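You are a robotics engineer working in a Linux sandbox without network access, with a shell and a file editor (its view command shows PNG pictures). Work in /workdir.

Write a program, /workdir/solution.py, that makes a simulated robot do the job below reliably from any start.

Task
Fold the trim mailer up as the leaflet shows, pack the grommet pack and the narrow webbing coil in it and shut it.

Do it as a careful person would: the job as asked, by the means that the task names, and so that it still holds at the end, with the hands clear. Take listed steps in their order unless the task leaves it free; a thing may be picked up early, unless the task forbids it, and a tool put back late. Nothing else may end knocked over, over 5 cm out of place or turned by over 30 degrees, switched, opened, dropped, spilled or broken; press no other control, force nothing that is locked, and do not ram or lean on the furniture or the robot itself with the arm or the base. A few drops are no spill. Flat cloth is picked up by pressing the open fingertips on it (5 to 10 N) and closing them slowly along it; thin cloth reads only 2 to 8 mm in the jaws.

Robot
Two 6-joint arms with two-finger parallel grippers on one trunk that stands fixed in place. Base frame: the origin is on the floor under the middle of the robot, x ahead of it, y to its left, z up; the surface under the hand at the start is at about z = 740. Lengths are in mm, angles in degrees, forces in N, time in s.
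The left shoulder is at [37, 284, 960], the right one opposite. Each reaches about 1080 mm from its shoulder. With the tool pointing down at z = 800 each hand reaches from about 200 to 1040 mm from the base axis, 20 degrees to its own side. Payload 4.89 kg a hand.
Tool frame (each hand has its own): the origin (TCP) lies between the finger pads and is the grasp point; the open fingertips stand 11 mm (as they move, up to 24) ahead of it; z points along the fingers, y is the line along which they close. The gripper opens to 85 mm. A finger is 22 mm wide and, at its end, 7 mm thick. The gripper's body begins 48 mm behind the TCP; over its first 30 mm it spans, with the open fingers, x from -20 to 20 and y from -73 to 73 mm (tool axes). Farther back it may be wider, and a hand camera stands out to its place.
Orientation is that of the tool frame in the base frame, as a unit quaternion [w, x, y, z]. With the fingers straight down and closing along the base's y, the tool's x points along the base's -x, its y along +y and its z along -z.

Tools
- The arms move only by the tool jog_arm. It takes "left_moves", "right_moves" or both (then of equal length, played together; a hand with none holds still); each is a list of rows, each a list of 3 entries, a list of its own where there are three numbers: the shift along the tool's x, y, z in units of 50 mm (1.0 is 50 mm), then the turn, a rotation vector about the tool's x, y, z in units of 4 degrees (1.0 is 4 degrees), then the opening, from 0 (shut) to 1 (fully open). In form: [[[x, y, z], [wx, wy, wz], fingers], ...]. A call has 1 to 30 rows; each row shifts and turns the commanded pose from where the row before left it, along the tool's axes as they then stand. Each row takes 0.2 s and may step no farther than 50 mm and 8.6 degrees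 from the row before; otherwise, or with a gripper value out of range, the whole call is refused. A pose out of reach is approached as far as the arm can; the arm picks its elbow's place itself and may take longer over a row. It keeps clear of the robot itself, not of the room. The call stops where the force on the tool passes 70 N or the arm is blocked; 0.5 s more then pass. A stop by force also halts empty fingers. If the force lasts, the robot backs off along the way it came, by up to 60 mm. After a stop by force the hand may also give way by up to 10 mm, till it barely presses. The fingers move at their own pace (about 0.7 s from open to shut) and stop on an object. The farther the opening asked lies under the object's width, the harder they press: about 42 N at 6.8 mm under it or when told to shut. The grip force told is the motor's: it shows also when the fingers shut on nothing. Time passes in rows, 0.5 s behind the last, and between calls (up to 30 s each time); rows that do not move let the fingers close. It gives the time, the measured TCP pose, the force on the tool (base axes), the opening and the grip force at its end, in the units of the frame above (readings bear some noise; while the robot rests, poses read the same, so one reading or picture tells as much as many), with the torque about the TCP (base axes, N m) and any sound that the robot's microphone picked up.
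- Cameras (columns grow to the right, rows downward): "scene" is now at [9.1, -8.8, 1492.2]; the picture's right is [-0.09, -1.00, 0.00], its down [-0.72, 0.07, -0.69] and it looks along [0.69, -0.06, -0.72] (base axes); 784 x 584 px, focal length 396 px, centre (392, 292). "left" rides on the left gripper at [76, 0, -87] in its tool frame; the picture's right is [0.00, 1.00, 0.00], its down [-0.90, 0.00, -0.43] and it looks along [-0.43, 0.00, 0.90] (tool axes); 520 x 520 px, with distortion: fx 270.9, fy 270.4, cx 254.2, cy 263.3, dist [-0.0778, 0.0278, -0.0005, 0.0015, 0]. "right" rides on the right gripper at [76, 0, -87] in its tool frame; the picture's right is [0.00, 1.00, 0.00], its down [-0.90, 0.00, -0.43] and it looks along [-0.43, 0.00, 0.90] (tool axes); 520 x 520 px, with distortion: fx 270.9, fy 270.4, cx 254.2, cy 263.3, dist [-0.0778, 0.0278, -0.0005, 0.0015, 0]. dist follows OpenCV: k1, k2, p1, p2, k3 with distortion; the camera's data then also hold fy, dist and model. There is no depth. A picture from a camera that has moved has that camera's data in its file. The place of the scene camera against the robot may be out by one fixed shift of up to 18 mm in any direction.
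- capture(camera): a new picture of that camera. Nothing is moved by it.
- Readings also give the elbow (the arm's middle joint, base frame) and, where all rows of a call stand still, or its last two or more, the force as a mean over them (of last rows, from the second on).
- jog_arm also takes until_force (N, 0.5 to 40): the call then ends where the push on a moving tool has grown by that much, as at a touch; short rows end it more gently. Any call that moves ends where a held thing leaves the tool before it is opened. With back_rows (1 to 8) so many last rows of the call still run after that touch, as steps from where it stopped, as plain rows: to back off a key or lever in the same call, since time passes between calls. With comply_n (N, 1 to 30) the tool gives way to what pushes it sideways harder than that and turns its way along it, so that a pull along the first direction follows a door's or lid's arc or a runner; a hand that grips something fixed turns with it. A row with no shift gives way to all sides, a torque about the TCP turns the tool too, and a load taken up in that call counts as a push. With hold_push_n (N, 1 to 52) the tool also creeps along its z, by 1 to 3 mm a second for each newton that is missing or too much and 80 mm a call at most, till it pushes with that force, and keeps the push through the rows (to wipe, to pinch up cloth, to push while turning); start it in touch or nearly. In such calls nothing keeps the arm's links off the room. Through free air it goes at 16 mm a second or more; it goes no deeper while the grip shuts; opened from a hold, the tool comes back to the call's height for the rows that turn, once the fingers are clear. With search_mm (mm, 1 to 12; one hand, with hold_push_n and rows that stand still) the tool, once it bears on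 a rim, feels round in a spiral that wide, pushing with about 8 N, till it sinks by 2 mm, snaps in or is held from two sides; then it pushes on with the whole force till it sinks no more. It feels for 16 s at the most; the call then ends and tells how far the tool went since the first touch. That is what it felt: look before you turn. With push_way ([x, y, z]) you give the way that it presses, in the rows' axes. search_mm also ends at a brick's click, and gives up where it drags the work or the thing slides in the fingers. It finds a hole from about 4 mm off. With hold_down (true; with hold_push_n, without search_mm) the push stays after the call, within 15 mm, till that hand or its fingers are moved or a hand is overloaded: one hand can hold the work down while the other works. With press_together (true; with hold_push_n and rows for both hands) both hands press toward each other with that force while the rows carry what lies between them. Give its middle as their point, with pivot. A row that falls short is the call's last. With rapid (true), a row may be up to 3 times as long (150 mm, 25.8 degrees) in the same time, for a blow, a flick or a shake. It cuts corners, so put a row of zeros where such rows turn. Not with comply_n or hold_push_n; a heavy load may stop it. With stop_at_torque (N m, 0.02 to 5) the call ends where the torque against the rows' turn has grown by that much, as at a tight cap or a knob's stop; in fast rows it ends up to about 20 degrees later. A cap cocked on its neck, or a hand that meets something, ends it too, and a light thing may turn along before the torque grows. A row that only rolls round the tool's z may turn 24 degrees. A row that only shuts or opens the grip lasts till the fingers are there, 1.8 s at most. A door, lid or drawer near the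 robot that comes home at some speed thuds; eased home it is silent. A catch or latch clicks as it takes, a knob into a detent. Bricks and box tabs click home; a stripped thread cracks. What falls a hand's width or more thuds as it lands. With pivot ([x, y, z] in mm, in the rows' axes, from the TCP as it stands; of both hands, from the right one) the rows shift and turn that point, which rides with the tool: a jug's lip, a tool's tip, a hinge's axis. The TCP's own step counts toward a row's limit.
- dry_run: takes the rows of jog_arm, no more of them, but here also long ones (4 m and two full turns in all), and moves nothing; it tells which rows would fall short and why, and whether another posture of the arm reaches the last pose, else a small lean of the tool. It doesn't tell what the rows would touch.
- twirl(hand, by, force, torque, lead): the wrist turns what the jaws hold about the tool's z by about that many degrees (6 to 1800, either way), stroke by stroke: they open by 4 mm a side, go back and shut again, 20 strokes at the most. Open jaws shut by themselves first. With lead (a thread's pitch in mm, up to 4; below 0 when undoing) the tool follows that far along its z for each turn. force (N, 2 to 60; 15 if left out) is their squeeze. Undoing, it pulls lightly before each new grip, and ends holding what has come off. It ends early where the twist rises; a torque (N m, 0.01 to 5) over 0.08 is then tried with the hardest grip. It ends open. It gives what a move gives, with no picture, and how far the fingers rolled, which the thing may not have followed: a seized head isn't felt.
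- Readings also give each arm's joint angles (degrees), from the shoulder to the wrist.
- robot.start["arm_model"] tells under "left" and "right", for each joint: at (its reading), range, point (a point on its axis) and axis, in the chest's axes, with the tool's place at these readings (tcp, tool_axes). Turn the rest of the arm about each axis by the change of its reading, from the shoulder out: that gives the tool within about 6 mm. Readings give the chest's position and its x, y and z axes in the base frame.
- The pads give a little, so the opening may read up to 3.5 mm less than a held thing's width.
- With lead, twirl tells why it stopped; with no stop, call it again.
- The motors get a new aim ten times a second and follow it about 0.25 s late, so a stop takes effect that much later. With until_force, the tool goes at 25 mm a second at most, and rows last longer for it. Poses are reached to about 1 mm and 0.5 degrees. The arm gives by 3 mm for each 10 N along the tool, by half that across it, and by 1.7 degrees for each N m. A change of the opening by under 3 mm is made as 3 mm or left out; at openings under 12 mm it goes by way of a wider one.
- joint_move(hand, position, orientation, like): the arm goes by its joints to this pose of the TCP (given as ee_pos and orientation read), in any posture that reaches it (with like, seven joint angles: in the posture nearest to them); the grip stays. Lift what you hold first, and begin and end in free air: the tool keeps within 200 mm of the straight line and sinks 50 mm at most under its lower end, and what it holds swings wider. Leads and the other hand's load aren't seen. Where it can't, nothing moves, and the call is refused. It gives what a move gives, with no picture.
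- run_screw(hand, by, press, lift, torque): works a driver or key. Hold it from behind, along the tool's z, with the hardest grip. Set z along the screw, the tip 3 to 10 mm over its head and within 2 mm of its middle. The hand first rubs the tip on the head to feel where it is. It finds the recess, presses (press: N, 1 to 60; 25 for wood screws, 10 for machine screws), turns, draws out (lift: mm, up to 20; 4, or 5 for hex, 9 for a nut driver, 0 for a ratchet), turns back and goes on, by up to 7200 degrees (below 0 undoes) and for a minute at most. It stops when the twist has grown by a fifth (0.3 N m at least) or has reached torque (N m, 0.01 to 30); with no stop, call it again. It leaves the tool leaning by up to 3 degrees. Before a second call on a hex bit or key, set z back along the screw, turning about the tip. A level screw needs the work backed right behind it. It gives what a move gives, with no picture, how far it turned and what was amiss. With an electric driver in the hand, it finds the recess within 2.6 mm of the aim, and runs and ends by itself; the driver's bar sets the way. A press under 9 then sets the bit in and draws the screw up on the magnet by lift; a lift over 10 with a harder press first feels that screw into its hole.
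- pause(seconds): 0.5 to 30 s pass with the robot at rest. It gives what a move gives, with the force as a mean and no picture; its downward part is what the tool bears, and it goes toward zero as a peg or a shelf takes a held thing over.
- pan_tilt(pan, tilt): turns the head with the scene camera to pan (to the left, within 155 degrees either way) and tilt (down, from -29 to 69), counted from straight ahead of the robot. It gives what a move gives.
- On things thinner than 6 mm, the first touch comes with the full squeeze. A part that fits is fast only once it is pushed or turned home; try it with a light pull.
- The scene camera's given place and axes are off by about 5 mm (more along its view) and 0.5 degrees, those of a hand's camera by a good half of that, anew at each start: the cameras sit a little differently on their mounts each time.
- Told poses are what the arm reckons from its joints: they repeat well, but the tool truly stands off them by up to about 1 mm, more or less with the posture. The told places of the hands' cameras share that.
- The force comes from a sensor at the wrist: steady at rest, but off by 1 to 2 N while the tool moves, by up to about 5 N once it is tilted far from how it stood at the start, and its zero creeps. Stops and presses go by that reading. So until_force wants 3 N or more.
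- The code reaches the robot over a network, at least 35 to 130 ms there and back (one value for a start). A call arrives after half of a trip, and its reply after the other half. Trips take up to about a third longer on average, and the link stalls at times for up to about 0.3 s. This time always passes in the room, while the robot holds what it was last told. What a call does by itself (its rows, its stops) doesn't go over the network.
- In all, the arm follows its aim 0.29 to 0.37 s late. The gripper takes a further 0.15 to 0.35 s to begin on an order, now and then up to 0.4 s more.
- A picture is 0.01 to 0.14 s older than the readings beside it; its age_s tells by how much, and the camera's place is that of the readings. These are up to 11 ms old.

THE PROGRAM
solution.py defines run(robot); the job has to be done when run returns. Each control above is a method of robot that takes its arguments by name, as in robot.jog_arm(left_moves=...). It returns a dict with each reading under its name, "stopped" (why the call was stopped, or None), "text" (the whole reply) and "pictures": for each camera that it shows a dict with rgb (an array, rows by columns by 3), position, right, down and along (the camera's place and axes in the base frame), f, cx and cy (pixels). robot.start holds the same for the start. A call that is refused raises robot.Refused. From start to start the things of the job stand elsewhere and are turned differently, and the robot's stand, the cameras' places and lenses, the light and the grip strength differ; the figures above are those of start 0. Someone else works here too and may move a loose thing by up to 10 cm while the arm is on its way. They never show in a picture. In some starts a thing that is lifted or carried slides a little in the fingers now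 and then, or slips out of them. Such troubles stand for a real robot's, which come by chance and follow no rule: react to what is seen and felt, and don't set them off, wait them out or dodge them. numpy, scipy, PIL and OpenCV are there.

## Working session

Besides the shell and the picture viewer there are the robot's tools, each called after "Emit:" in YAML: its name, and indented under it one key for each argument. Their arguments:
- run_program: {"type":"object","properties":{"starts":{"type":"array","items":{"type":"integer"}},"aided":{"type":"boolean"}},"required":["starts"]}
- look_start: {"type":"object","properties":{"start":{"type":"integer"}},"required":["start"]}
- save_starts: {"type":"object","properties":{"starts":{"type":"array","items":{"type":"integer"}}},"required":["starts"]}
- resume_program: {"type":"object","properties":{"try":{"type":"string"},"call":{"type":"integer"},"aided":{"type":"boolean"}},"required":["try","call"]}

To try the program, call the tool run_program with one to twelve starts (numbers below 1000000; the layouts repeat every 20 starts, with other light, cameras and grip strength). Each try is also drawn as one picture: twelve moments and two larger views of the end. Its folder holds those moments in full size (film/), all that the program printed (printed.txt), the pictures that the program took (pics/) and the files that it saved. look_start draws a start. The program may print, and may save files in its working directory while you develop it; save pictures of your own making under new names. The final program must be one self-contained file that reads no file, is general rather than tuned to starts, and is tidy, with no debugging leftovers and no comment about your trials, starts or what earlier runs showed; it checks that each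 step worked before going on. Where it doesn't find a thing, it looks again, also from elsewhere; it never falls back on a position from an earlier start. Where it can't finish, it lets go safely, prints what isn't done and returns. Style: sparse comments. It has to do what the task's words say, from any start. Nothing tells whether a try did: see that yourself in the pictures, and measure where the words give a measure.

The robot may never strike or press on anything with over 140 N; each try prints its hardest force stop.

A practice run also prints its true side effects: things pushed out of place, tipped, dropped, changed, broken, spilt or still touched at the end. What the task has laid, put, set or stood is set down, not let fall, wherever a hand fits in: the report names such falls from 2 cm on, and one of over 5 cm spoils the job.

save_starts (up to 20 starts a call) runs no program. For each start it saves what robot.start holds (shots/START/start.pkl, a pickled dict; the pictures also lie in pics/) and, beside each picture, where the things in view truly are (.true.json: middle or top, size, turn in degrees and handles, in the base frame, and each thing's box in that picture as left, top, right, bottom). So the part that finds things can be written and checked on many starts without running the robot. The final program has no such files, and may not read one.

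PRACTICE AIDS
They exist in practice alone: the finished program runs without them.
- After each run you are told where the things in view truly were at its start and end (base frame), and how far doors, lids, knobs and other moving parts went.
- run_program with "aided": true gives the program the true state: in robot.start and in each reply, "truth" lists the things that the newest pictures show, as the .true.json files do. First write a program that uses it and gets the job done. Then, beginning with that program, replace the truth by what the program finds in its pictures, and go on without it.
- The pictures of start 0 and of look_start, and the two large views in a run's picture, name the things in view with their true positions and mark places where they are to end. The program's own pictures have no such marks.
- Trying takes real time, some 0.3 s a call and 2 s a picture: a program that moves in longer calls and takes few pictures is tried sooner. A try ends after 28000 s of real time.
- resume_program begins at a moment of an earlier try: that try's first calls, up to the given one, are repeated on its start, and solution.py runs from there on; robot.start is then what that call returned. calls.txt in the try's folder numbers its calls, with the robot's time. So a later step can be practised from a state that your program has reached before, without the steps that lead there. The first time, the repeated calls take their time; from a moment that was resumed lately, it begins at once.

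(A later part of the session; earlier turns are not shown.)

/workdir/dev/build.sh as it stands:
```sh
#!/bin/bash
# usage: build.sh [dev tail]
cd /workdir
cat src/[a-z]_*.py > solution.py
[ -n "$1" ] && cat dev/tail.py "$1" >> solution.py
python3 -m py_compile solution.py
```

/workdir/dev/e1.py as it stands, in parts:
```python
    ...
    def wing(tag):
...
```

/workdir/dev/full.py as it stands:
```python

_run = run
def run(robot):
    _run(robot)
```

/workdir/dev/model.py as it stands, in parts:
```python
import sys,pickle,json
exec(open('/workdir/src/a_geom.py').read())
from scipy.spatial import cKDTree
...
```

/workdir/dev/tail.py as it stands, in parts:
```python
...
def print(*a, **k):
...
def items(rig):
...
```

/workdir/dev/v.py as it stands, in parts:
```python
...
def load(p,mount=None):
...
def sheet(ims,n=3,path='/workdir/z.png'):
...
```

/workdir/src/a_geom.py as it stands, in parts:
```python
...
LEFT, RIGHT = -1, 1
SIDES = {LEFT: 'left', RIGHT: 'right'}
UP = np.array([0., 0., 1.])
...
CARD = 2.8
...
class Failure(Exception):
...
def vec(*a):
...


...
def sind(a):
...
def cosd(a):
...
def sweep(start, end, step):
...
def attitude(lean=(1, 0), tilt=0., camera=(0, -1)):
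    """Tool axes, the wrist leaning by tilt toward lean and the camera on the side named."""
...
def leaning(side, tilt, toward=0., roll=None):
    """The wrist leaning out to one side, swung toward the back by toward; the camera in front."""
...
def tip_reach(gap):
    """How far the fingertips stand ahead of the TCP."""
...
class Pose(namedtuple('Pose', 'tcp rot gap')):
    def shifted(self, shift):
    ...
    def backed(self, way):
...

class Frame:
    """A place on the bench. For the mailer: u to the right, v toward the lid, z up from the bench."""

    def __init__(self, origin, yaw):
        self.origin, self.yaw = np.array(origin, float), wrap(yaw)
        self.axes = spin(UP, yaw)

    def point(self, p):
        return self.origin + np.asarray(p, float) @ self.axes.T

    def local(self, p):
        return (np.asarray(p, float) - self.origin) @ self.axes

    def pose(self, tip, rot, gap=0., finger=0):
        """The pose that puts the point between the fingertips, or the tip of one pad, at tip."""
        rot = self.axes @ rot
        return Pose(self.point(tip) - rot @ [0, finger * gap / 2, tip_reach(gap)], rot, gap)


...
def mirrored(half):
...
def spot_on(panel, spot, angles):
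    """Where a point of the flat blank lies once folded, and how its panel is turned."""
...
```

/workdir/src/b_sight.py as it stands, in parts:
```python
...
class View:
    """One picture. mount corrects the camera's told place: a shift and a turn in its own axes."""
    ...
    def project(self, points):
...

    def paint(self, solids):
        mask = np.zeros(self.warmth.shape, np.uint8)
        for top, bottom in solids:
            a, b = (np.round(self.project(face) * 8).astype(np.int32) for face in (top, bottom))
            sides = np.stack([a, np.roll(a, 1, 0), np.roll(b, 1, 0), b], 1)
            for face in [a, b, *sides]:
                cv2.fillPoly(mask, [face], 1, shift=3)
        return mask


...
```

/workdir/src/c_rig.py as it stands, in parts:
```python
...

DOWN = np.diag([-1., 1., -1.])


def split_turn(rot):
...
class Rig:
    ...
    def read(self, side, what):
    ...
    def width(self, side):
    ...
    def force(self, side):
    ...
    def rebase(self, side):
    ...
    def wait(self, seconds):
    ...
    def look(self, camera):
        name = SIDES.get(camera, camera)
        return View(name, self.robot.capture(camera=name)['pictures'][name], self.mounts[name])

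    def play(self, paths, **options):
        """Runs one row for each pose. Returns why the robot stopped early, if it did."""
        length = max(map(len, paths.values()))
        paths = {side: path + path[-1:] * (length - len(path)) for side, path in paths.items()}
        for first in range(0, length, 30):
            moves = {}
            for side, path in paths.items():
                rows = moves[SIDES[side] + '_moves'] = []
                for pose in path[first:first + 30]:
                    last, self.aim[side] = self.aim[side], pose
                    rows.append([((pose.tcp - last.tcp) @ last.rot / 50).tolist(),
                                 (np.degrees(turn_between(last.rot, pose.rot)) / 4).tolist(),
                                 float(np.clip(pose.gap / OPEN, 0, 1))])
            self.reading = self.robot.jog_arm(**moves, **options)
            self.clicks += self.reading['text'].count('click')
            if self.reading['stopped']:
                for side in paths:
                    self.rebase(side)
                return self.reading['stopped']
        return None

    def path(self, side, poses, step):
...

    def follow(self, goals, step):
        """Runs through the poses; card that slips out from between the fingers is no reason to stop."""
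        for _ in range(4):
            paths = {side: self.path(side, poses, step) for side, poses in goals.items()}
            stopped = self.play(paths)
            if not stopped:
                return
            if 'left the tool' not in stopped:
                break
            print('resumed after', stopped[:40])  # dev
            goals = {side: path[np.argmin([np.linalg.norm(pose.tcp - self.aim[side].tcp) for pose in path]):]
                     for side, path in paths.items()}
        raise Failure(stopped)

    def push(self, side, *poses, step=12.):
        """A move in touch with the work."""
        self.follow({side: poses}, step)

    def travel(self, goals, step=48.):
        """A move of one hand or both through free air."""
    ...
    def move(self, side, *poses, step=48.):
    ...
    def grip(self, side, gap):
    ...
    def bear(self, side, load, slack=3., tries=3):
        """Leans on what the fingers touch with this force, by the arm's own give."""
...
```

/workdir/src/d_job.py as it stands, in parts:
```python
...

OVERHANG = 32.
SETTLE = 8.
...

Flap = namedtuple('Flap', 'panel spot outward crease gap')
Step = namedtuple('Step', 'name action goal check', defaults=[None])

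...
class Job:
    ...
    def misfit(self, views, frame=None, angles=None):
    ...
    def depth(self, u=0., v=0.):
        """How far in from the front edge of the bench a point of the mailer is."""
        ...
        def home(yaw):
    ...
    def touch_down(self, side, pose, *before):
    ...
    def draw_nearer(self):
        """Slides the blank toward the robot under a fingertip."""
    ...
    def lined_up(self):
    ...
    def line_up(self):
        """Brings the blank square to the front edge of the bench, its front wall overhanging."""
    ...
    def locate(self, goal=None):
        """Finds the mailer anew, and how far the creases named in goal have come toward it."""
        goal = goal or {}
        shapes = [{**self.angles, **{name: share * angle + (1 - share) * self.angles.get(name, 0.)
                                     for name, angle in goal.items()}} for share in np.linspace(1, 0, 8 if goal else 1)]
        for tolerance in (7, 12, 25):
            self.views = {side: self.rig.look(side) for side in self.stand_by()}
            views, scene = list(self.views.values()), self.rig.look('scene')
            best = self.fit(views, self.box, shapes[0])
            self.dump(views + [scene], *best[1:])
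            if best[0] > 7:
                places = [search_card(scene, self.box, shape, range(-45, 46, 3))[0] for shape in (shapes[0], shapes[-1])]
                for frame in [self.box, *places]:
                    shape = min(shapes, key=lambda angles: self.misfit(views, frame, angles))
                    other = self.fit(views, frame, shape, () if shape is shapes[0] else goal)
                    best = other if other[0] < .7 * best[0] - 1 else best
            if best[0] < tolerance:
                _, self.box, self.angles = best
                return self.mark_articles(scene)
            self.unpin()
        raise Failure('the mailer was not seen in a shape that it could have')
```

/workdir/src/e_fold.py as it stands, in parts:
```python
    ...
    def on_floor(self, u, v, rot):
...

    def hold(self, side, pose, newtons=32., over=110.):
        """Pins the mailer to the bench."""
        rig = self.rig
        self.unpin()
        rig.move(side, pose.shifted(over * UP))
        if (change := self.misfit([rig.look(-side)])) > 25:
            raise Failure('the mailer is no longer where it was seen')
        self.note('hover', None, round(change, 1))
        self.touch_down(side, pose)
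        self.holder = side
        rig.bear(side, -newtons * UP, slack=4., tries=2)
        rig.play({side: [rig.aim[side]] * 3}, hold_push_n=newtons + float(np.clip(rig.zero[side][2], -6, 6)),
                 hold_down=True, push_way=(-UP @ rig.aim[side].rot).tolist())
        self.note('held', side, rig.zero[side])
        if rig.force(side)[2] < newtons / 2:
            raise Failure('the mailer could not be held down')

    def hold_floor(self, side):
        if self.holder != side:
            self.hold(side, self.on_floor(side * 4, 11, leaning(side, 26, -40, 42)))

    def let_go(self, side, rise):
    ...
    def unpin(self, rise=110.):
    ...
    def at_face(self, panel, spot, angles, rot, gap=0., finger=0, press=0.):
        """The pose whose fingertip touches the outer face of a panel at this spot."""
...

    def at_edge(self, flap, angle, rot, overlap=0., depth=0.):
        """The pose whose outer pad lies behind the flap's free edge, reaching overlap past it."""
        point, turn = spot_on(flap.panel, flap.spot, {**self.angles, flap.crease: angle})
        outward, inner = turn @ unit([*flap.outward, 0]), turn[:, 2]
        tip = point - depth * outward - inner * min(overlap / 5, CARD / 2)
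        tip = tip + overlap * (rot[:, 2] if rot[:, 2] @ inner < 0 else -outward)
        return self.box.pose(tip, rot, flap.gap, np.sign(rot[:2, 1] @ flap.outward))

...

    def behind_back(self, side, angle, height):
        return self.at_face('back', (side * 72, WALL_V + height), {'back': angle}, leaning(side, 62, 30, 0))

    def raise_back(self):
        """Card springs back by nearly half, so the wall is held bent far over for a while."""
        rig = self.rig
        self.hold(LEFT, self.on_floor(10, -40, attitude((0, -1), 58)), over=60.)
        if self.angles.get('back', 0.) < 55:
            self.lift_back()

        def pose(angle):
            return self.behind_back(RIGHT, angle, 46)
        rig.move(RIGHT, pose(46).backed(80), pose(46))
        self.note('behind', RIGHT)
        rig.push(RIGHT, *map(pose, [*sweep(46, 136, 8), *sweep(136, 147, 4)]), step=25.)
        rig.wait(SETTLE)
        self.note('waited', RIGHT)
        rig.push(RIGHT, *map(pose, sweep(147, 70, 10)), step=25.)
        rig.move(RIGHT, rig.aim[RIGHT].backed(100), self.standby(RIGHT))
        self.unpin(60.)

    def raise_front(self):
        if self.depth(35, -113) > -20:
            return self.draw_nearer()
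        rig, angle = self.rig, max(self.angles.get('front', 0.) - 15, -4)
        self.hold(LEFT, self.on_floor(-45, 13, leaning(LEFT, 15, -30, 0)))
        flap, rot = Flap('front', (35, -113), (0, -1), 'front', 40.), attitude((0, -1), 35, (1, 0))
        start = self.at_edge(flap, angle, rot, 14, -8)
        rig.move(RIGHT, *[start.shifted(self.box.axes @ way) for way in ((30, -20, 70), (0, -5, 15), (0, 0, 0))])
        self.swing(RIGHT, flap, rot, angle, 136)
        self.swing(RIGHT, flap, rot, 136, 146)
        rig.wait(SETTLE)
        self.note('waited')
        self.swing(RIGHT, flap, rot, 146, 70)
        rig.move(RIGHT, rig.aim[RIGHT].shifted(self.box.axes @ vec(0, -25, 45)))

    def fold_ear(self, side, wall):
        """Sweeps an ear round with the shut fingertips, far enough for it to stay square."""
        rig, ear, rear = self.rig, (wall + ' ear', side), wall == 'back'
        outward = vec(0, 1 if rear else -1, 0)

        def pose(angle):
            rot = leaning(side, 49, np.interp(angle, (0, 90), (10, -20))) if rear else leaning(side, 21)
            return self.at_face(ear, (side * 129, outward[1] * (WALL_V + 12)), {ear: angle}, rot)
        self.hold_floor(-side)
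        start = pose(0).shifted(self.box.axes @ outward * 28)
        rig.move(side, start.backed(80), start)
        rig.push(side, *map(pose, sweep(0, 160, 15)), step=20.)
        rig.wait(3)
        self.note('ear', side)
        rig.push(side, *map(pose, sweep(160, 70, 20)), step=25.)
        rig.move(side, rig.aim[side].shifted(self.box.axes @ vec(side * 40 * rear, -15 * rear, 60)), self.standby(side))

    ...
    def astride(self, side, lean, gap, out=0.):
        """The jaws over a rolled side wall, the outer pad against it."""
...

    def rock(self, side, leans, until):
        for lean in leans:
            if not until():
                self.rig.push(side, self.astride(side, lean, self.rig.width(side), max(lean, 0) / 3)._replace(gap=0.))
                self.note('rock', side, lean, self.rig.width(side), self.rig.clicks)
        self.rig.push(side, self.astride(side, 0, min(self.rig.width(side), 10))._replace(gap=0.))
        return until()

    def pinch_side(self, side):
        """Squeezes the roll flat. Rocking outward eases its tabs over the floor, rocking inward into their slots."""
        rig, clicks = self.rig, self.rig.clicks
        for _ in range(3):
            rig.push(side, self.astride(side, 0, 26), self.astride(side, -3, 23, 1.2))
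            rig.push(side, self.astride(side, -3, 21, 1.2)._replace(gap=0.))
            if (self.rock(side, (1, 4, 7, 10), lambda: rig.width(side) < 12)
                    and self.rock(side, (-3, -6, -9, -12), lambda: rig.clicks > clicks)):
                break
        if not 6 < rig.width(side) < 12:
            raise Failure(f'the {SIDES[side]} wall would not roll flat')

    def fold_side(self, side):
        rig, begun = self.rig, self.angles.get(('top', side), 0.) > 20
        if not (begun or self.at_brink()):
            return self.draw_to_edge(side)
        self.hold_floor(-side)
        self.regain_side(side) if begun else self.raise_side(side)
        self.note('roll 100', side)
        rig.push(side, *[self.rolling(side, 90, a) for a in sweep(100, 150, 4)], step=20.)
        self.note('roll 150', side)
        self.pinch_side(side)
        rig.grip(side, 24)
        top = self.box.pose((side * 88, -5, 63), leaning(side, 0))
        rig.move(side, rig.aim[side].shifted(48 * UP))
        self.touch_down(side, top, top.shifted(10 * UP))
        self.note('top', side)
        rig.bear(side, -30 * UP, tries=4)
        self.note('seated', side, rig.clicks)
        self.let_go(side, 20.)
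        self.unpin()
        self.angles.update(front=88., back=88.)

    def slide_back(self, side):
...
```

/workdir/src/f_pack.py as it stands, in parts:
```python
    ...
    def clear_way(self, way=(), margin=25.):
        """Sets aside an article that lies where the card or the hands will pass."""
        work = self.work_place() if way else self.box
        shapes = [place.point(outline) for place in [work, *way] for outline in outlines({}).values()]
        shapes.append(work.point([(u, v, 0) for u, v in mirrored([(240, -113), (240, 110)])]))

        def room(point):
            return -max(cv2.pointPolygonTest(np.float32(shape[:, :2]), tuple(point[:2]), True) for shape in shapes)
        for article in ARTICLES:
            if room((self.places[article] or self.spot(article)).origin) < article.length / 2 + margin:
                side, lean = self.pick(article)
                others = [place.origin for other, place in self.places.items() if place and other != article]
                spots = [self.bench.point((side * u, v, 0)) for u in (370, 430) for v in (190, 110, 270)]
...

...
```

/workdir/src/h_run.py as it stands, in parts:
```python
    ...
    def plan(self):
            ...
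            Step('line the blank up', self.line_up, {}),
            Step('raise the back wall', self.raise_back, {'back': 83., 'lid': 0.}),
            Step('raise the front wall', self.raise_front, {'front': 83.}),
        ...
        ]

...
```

```bash
cd /workdir; rm -rf /tmp/src_bak2; cp -r src /tmp/src_bak2; python3 - <<'E'
import re
def sub(f, a, b, n=1):
    s=open('src/'+f).read(); assert s.count(a)>=1, (f,a); open('src/'+f,'w').write(s.replace(a,b) if n==0 else s.replace(a,b,n))
def between(f, a, b, new):
    s=open('src/'+f).read(); i=s.index(a); j=s.index(b,i); open('src/'+f,'w').write(s[:i]+new+s[j:])

sub('b_sight.py','''    def paint(self, solids):''','''    def hide(self, hulls):
        """Takes the grippers, whose grey may pass for the bench's blue, out of the colour masks."""
        free = np.ones(self.warmth.shape, np.uint8)
        for points in hulls:
            cv2.fillConvexPoly(free, cv2.convexHull(np.int32(self.project(points))), 0)
        self.bench, self.blue, self.warm = (mask & (free > 0) for mask in (self.bench, self.blue, self.warm))

    def paint(self, solids):''')
sub('a_geom.py','''

class Frame:''','''
    def hulls(self):
        """The gripper as convex parts: two for each finger, and last the body with the camera."""
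        def section(xs, ys, z):
            return [(x, y, z) for x in xs for y in ys]
        tip, half, parts = tip_reach(self.gap), self.gap / 2, []
        for s in (1, -1):
            knee = section((-14, 14), (s * (half - 1), s * (half + 30)), tip - 45)
            parts += [knee + section((-12, 12), (s * (half - 1), s * (half + 11)), tip),
                      knee + section((-20, 20), (0, s * 73), -70)]
        parts.append(section((-56, 102), (-45, 45), -80) + section((-56, 60), (-45, 45), -220))
        return [self.tcp + np.array(part) @ self.rot.T for part in parts]


class Frame:''')
sub('c_rig.py','''        return View(name, self.robot.capture(camera=name)['pictures'][name], self.mounts[name])
''','''        view = View(name, self.robot.capture(camera=name)['pictures'][name], self.mounts[name])
        for side in SIDES:
            view.hide(self.pose(side).hulls()[:4 if side == camera else 5])
        return view
''')
sub('c_rig.py','''            if self.reading['stopped']:
                for side in paths:
                    self.rebase(side)
                return self.reading['stopped']
''','''            stopped = self.reading['stopped'] or (TOO_FAR if TOO_FAR in self.reading['text'] else None)
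            if stopped:
                for side in paths:
                    self.rebase(side)
                return stopped
''')
sub('c_rig.py','''DOWN = np.diag([-1., 1., -1.])
''','''DOWN = np.diag([-1., 1., -1.])
TOO_FAR, SLIPPED = 'out of reach', 'left the tool'
''')
between('c_rig.py','    def follow(','    def push(','''    def follow(self, goals, step):
        """Runs through the poses, and on past one just out of reach or card that leaves the fingers."""
        for _ in range(8):
            paths = {side: self.path(side, poses, step) for side, poses in goals.items()}
            stopped = self.play(paths)
            if not stopped:
                return
            if stopped != TOO_FAR and SLIPPED not in stopped:
                break
            print('resumed after', stopped[:40])  # dev
            done = {side: np.argmin([np.linalg.norm(pose.tcp - self.aim[side].tcp) for pose in path])
                    + (stopped == TOO_FAR) for side, path in paths.items()}
            goals = {side: path[done[side]:] for side, path in paths.items() if path[done[side]:]}
            if not goals:
                return
        raise Failure(stopped)

''')
sub('f_pack.py',"'left the tool' not in stopped","SLIPPED not in stopped")
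sub('d_job.py','OVERHANG = 32.','OVERHANG = 42.')
sub('d_job.py',"Flap = namedtuple('Flap', 'panel spot outward crease gap')\n","")
between('e_fold.py','    def hold(self','    def hold_floor(','''    def hover(self, side, pose):
        """Takes a hand over the mailer and makes sure that the mailer was not moved meanwhile."""
        self.unpin()
        self.rig.move(side, pose)
        self.note('hover', None, round(self.misfit([self.rig.look(-side)]), 1))
        if self.misfit([self.rig.look(-side)]) > 25:
            raise Failure('the mailer is no longer where it was seen')

    def pin(self, side, pose, newtons=32.):
        """Presses the mailer to the bench and keeps it so while the other hand works."""
        rig = self.rig
        self.touch_down(side, pose)
        self.holder = side
        rig.bear(side, -newtons * UP, slack=4., tries=2)
        rig.play({side: [rig.aim[side]] * 3}, hold_push_n=newtons + float(np.clip(rig.zero[side][2], -6, 6)),
                 hold_down=True, push_way=(-UP @ rig.aim[side].rot).tolist())
        self.note('held', side, rig.zero[side])
        if rig.force(side)[2] < newtons / 2:
            raise Failure('the mailer could not be held down')

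    def hold(self, side, pose, newtons=32., over=110.):
        self.hover(side, pose.shifted(over * UP))
        self.pin(side, pose, newtons)

''')
between('e_fold.py','    def at_edge(','    def behind_back(','''    def low_hold(self, u=10., v=-34.):
        """The fingers laid low from the front, so that the lid can swing over them."""
        return self.on_floor(u, v, attitude((0, -1), 62))

    def lift_back(self):
        """Tips the blank over the bench's edge to get under a wing, and swings the back wall over by it."""
        rig, rot = self.rig, leaning(RIGHT, 64, 15, -75)
        if not self.lined_up():
            self.line_up()

        def pose(angle):
            slope = rot[:, 2] @ vec(0, sind(angle), -cosd(angle))
            return self.at_face(('wing', RIGHT), (111, 184), {'back': angle}, rot, press=-max(18 * slope, 0))
        brim, aside = self.low_hold(-25, -101), self.box.axes @ vec(45, 0, 0)
        self.hover(LEFT, brim.shifted(60 * UP))
        rig.travel({LEFT: [brim.shifted(5 * UP)], RIGHT: [pose(20).shifted(aside + z * UP) for z in (70, 0)]})
        rig.push(LEFT, brim.shifted((.28 * self.depth(-25, -107) - 1) * UP), step=2.)
        self.note('tipped', LEFT)
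        rig.push(RIGHT, pose(20))
        rig.push(LEFT, brim.shifted(4 * UP), step=3.)
        rig.move(LEFT, brim.shifted(25 * UP), self.low_hold().shifted(25 * UP))
        self.note('released', RIGHT)
        self.pin(LEFT, self.low_hold().shifted(4 * UP))
        rig.push(RIGHT, *map(pose, sweep(20, 138, 7)), step=25.)
        self.note('swung', RIGHT)
        rig.push(RIGHT, *map(pose, sweep(138, 56, 9)), step=25.)
        rig.move(RIGHT, rig.aim[RIGHT].backed(60))

''')
between('e_fold.py','    def raise_back(','        def pose(angle):','''    def crease_back(self):
        """Card springs back by nearly half, so the wall is held bent far over for a while."""
        rig = self.rig
        if not self.holder:
            self.hold(LEFT, self.low_hold(), over=60.)

''')
between('e_fold.py','    def raise_front(','    def fold_ear(','''    def at_front_edge(self, angle, clearance=0.):
        """The pose whose outer pad lies behind the front wall, reaching well past its free edge."""
        point, turn = spot_on('front', (35, -113), {'front': angle})
        rot, outward, inner = attitude((0, -1), 35, (1, 0)), -turn[:, 1], turn[:, 2]
        tip = point + (clearance - np.interp(angle, (45, 70), (1., 0))) * outward - inner * CARD / 2
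        tip = tip + 14 * (rot[:, 2] if rot[:, 2] @ inner < 0 else -outward)
        return self.box.pose(tip, rot, 40., -np.sign(rot[1, 1]))

    def raise_front(self):
        """Carries the overhanging front wall round its crease on the face of one pad."""
        if self.depth(35, -113) > -20:
            return self.draw_nearer()
        rig, pose, angle = self.rig, self.at_front_edge, max(self.angles.get('front', 0.) - 15, -4)
        self.hold(LEFT, self.on_floor(-45, 13, leaning(LEFT, 15, -30, 0)))
        rig.move(RIGHT, *[pose(angle, 9).shifted(self.box.axes @ way) for way in ((30, -20, 70), (0, -5, 15), (0, 0, 0))])
        rig.push(RIGHT, *map(pose, [angle, *sweep(angle, 136, 6), *sweep(136, 146, 5)]), step=25.)
        rig.wait(SETTLE)
        self.note('waited')
        rig.push(RIGHT, *map(pose, sweep(146, 70, 8)), step=25.)
        rig.move(RIGHT, rig.aim[RIGHT].shifted(self.box.axes @ vec(0, -25, 45)))

''')
between('e_fold.py','    def rock(','    def fold_side(','''    def pinch_side(self, side):
        """Squeezes the roll flat; rocking it outward eases the tabs over the floor."""
        rig = self.rig
        for _ in range(3):
            rig.push(side, self.astride(side, 0, 26), self.astride(side, -3, 23, 1.2))
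            rig.push(side, self.astride(side, -3, 21, 1.2)._replace(gap=0.))
            for lean in (1, 4, 7, 10):
                if rig.width(side) > 12:
                    rig.push(side, self.astride(side, lean, rig.width(side), lean / 3)._replace(gap=0.))
                    self.note('rock', side, lean, rig.width(side))
            rig.push(side, self.astride(side, 0, min(rig.width(side), 10))._replace(gap=0.))
            self.note('flat', side, rig.width(side), rig.read(side, 'gripper_force'))
            if 6 < rig.width(side) < 11:
                return
        raise Failure(f'the {SIDES[side]} wall would not roll flat')

    def seat_tabs(self, side):
        """The pinch, slid down, drags the inner wall's tabs into their slots; a press on top drives them home."""
        rig, height = self.rig, self.rig.pose(side).tcp[2]
        while height - rig.pose(side).tcp[2] < 4 and rig.force(side)[2] < 48 and height - rig.aim[side].tcp[2] < 24:
            rig.push(side, rig.aim[side].shifted(-4 * UP), step=2.)
            self.note('slide', side, rig.width(side), rig.clicks)
        rig.rebase(side)
        rig.grip(side, 24)
        top = self.box.pose((side * 88, -5, 63), leaning(side, 0))
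        rig.move(side, rig.aim[side].shifted(54 * UP))
        self.touch_down(side, top, top.shifted(10 * UP))
        self.note('top', side)
        rig.bear(side, -30 * UP, tries=4)
        self.note('seated', side, rig.clicks)
        self.let_go(side, 20.)

''')
between('e_fold.py','        rig.grip(side, 24)\n        top = self.box.pose((side * 88, -5, 63), leaning(side, 0))\n        rig.move(side, rig.aim[side].shifted(48','        self.unpin()\n        self.angles.update','        self.seat_tabs(side)\n')
sub('h_run.py',"""            Step('raise the back wall', self.raise_back, {'back': 83., 'lid': 0.}),""","""            Step('lift the back wall', self.lift_back, {'back': 62., 'lid': 0.}),
            Step('crease the back wall', self.crease_back, {'back': 83.}),""")
sub('f_pack.py',"""        shapes.append(work.point([(u, v, 0) for u, v in mirrored([(240, -113), (240, 110)])]))
""","""        shapes.append(work.point([(u, v, 0) for u, v in mirrored([(240, -113), (240, 110), (165, 205)])]))
""")
E
dev/build.sh dev/full.py; cat > dev/t22.py <<'E'
exec(open('dev/v.py').read())
ims=[]
for run,n,gap in (('049_start202','009_left',0),('049_start202','010_right',0),('049_start202','000_right',85),('049_start202','000_left',85)):
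    v=load('runs/%s/pics/%s'%(run,n))
    C=np.column_stack([(0,1,0),(-.9,0,-.43),(-.43,0,.9)]); R=v.axes@np.linalg.inv(C); p=Pose(v.place-R@vec(76,0,-87),R,gap)
    v.bench[:]=True; v.hide(p.hulls()[:4]); im=v.rgb.copy(); im[~v.bench]=im[~v.bench]*.8+vec(60,0,0); ims.append(np.clip(im,0,255).astype(np.uint8))
sheet(ims,4)
E
python3 dev/t22.py
```

```text
(no output)
```

View /workdir/z.png

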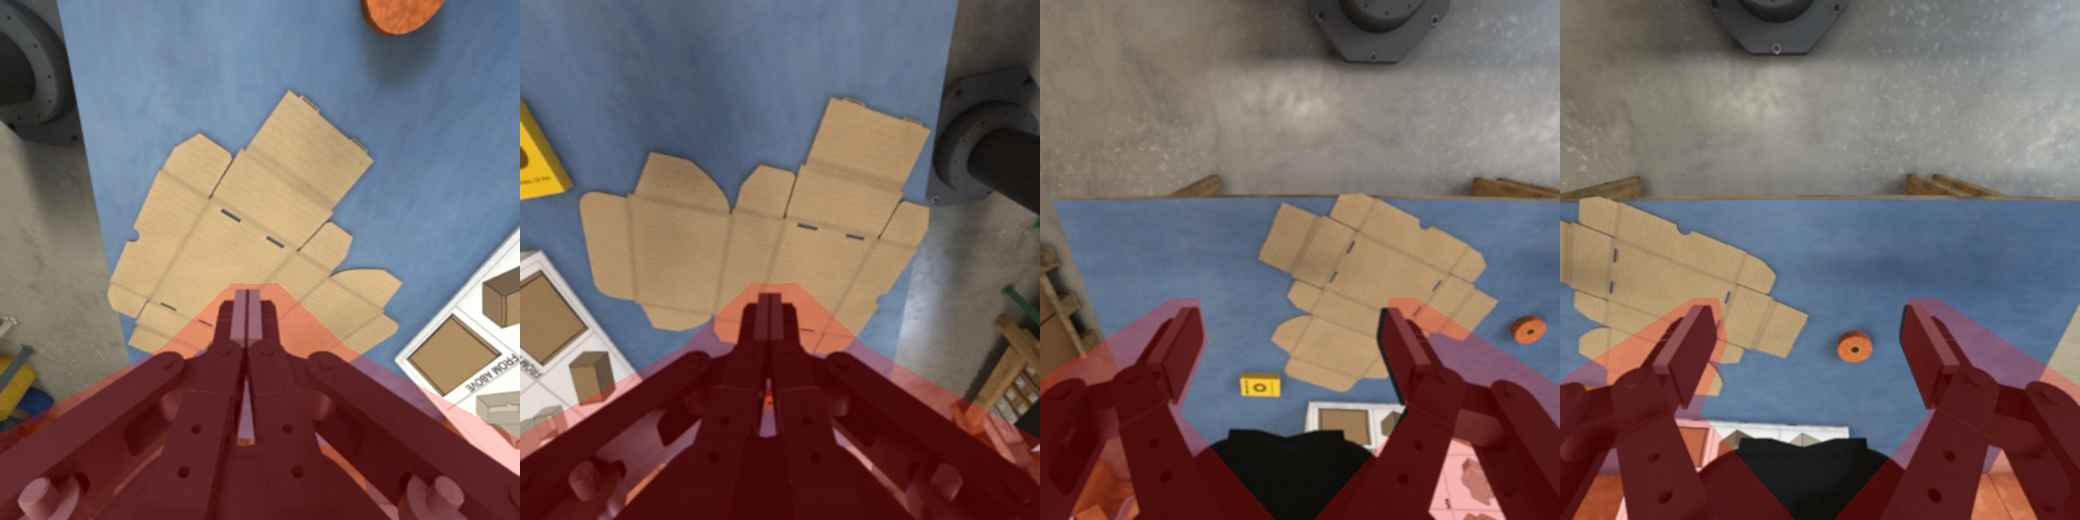

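```bash
cd /workdir
dev/build.sh dev/full.py
```

```text
(no output)
```

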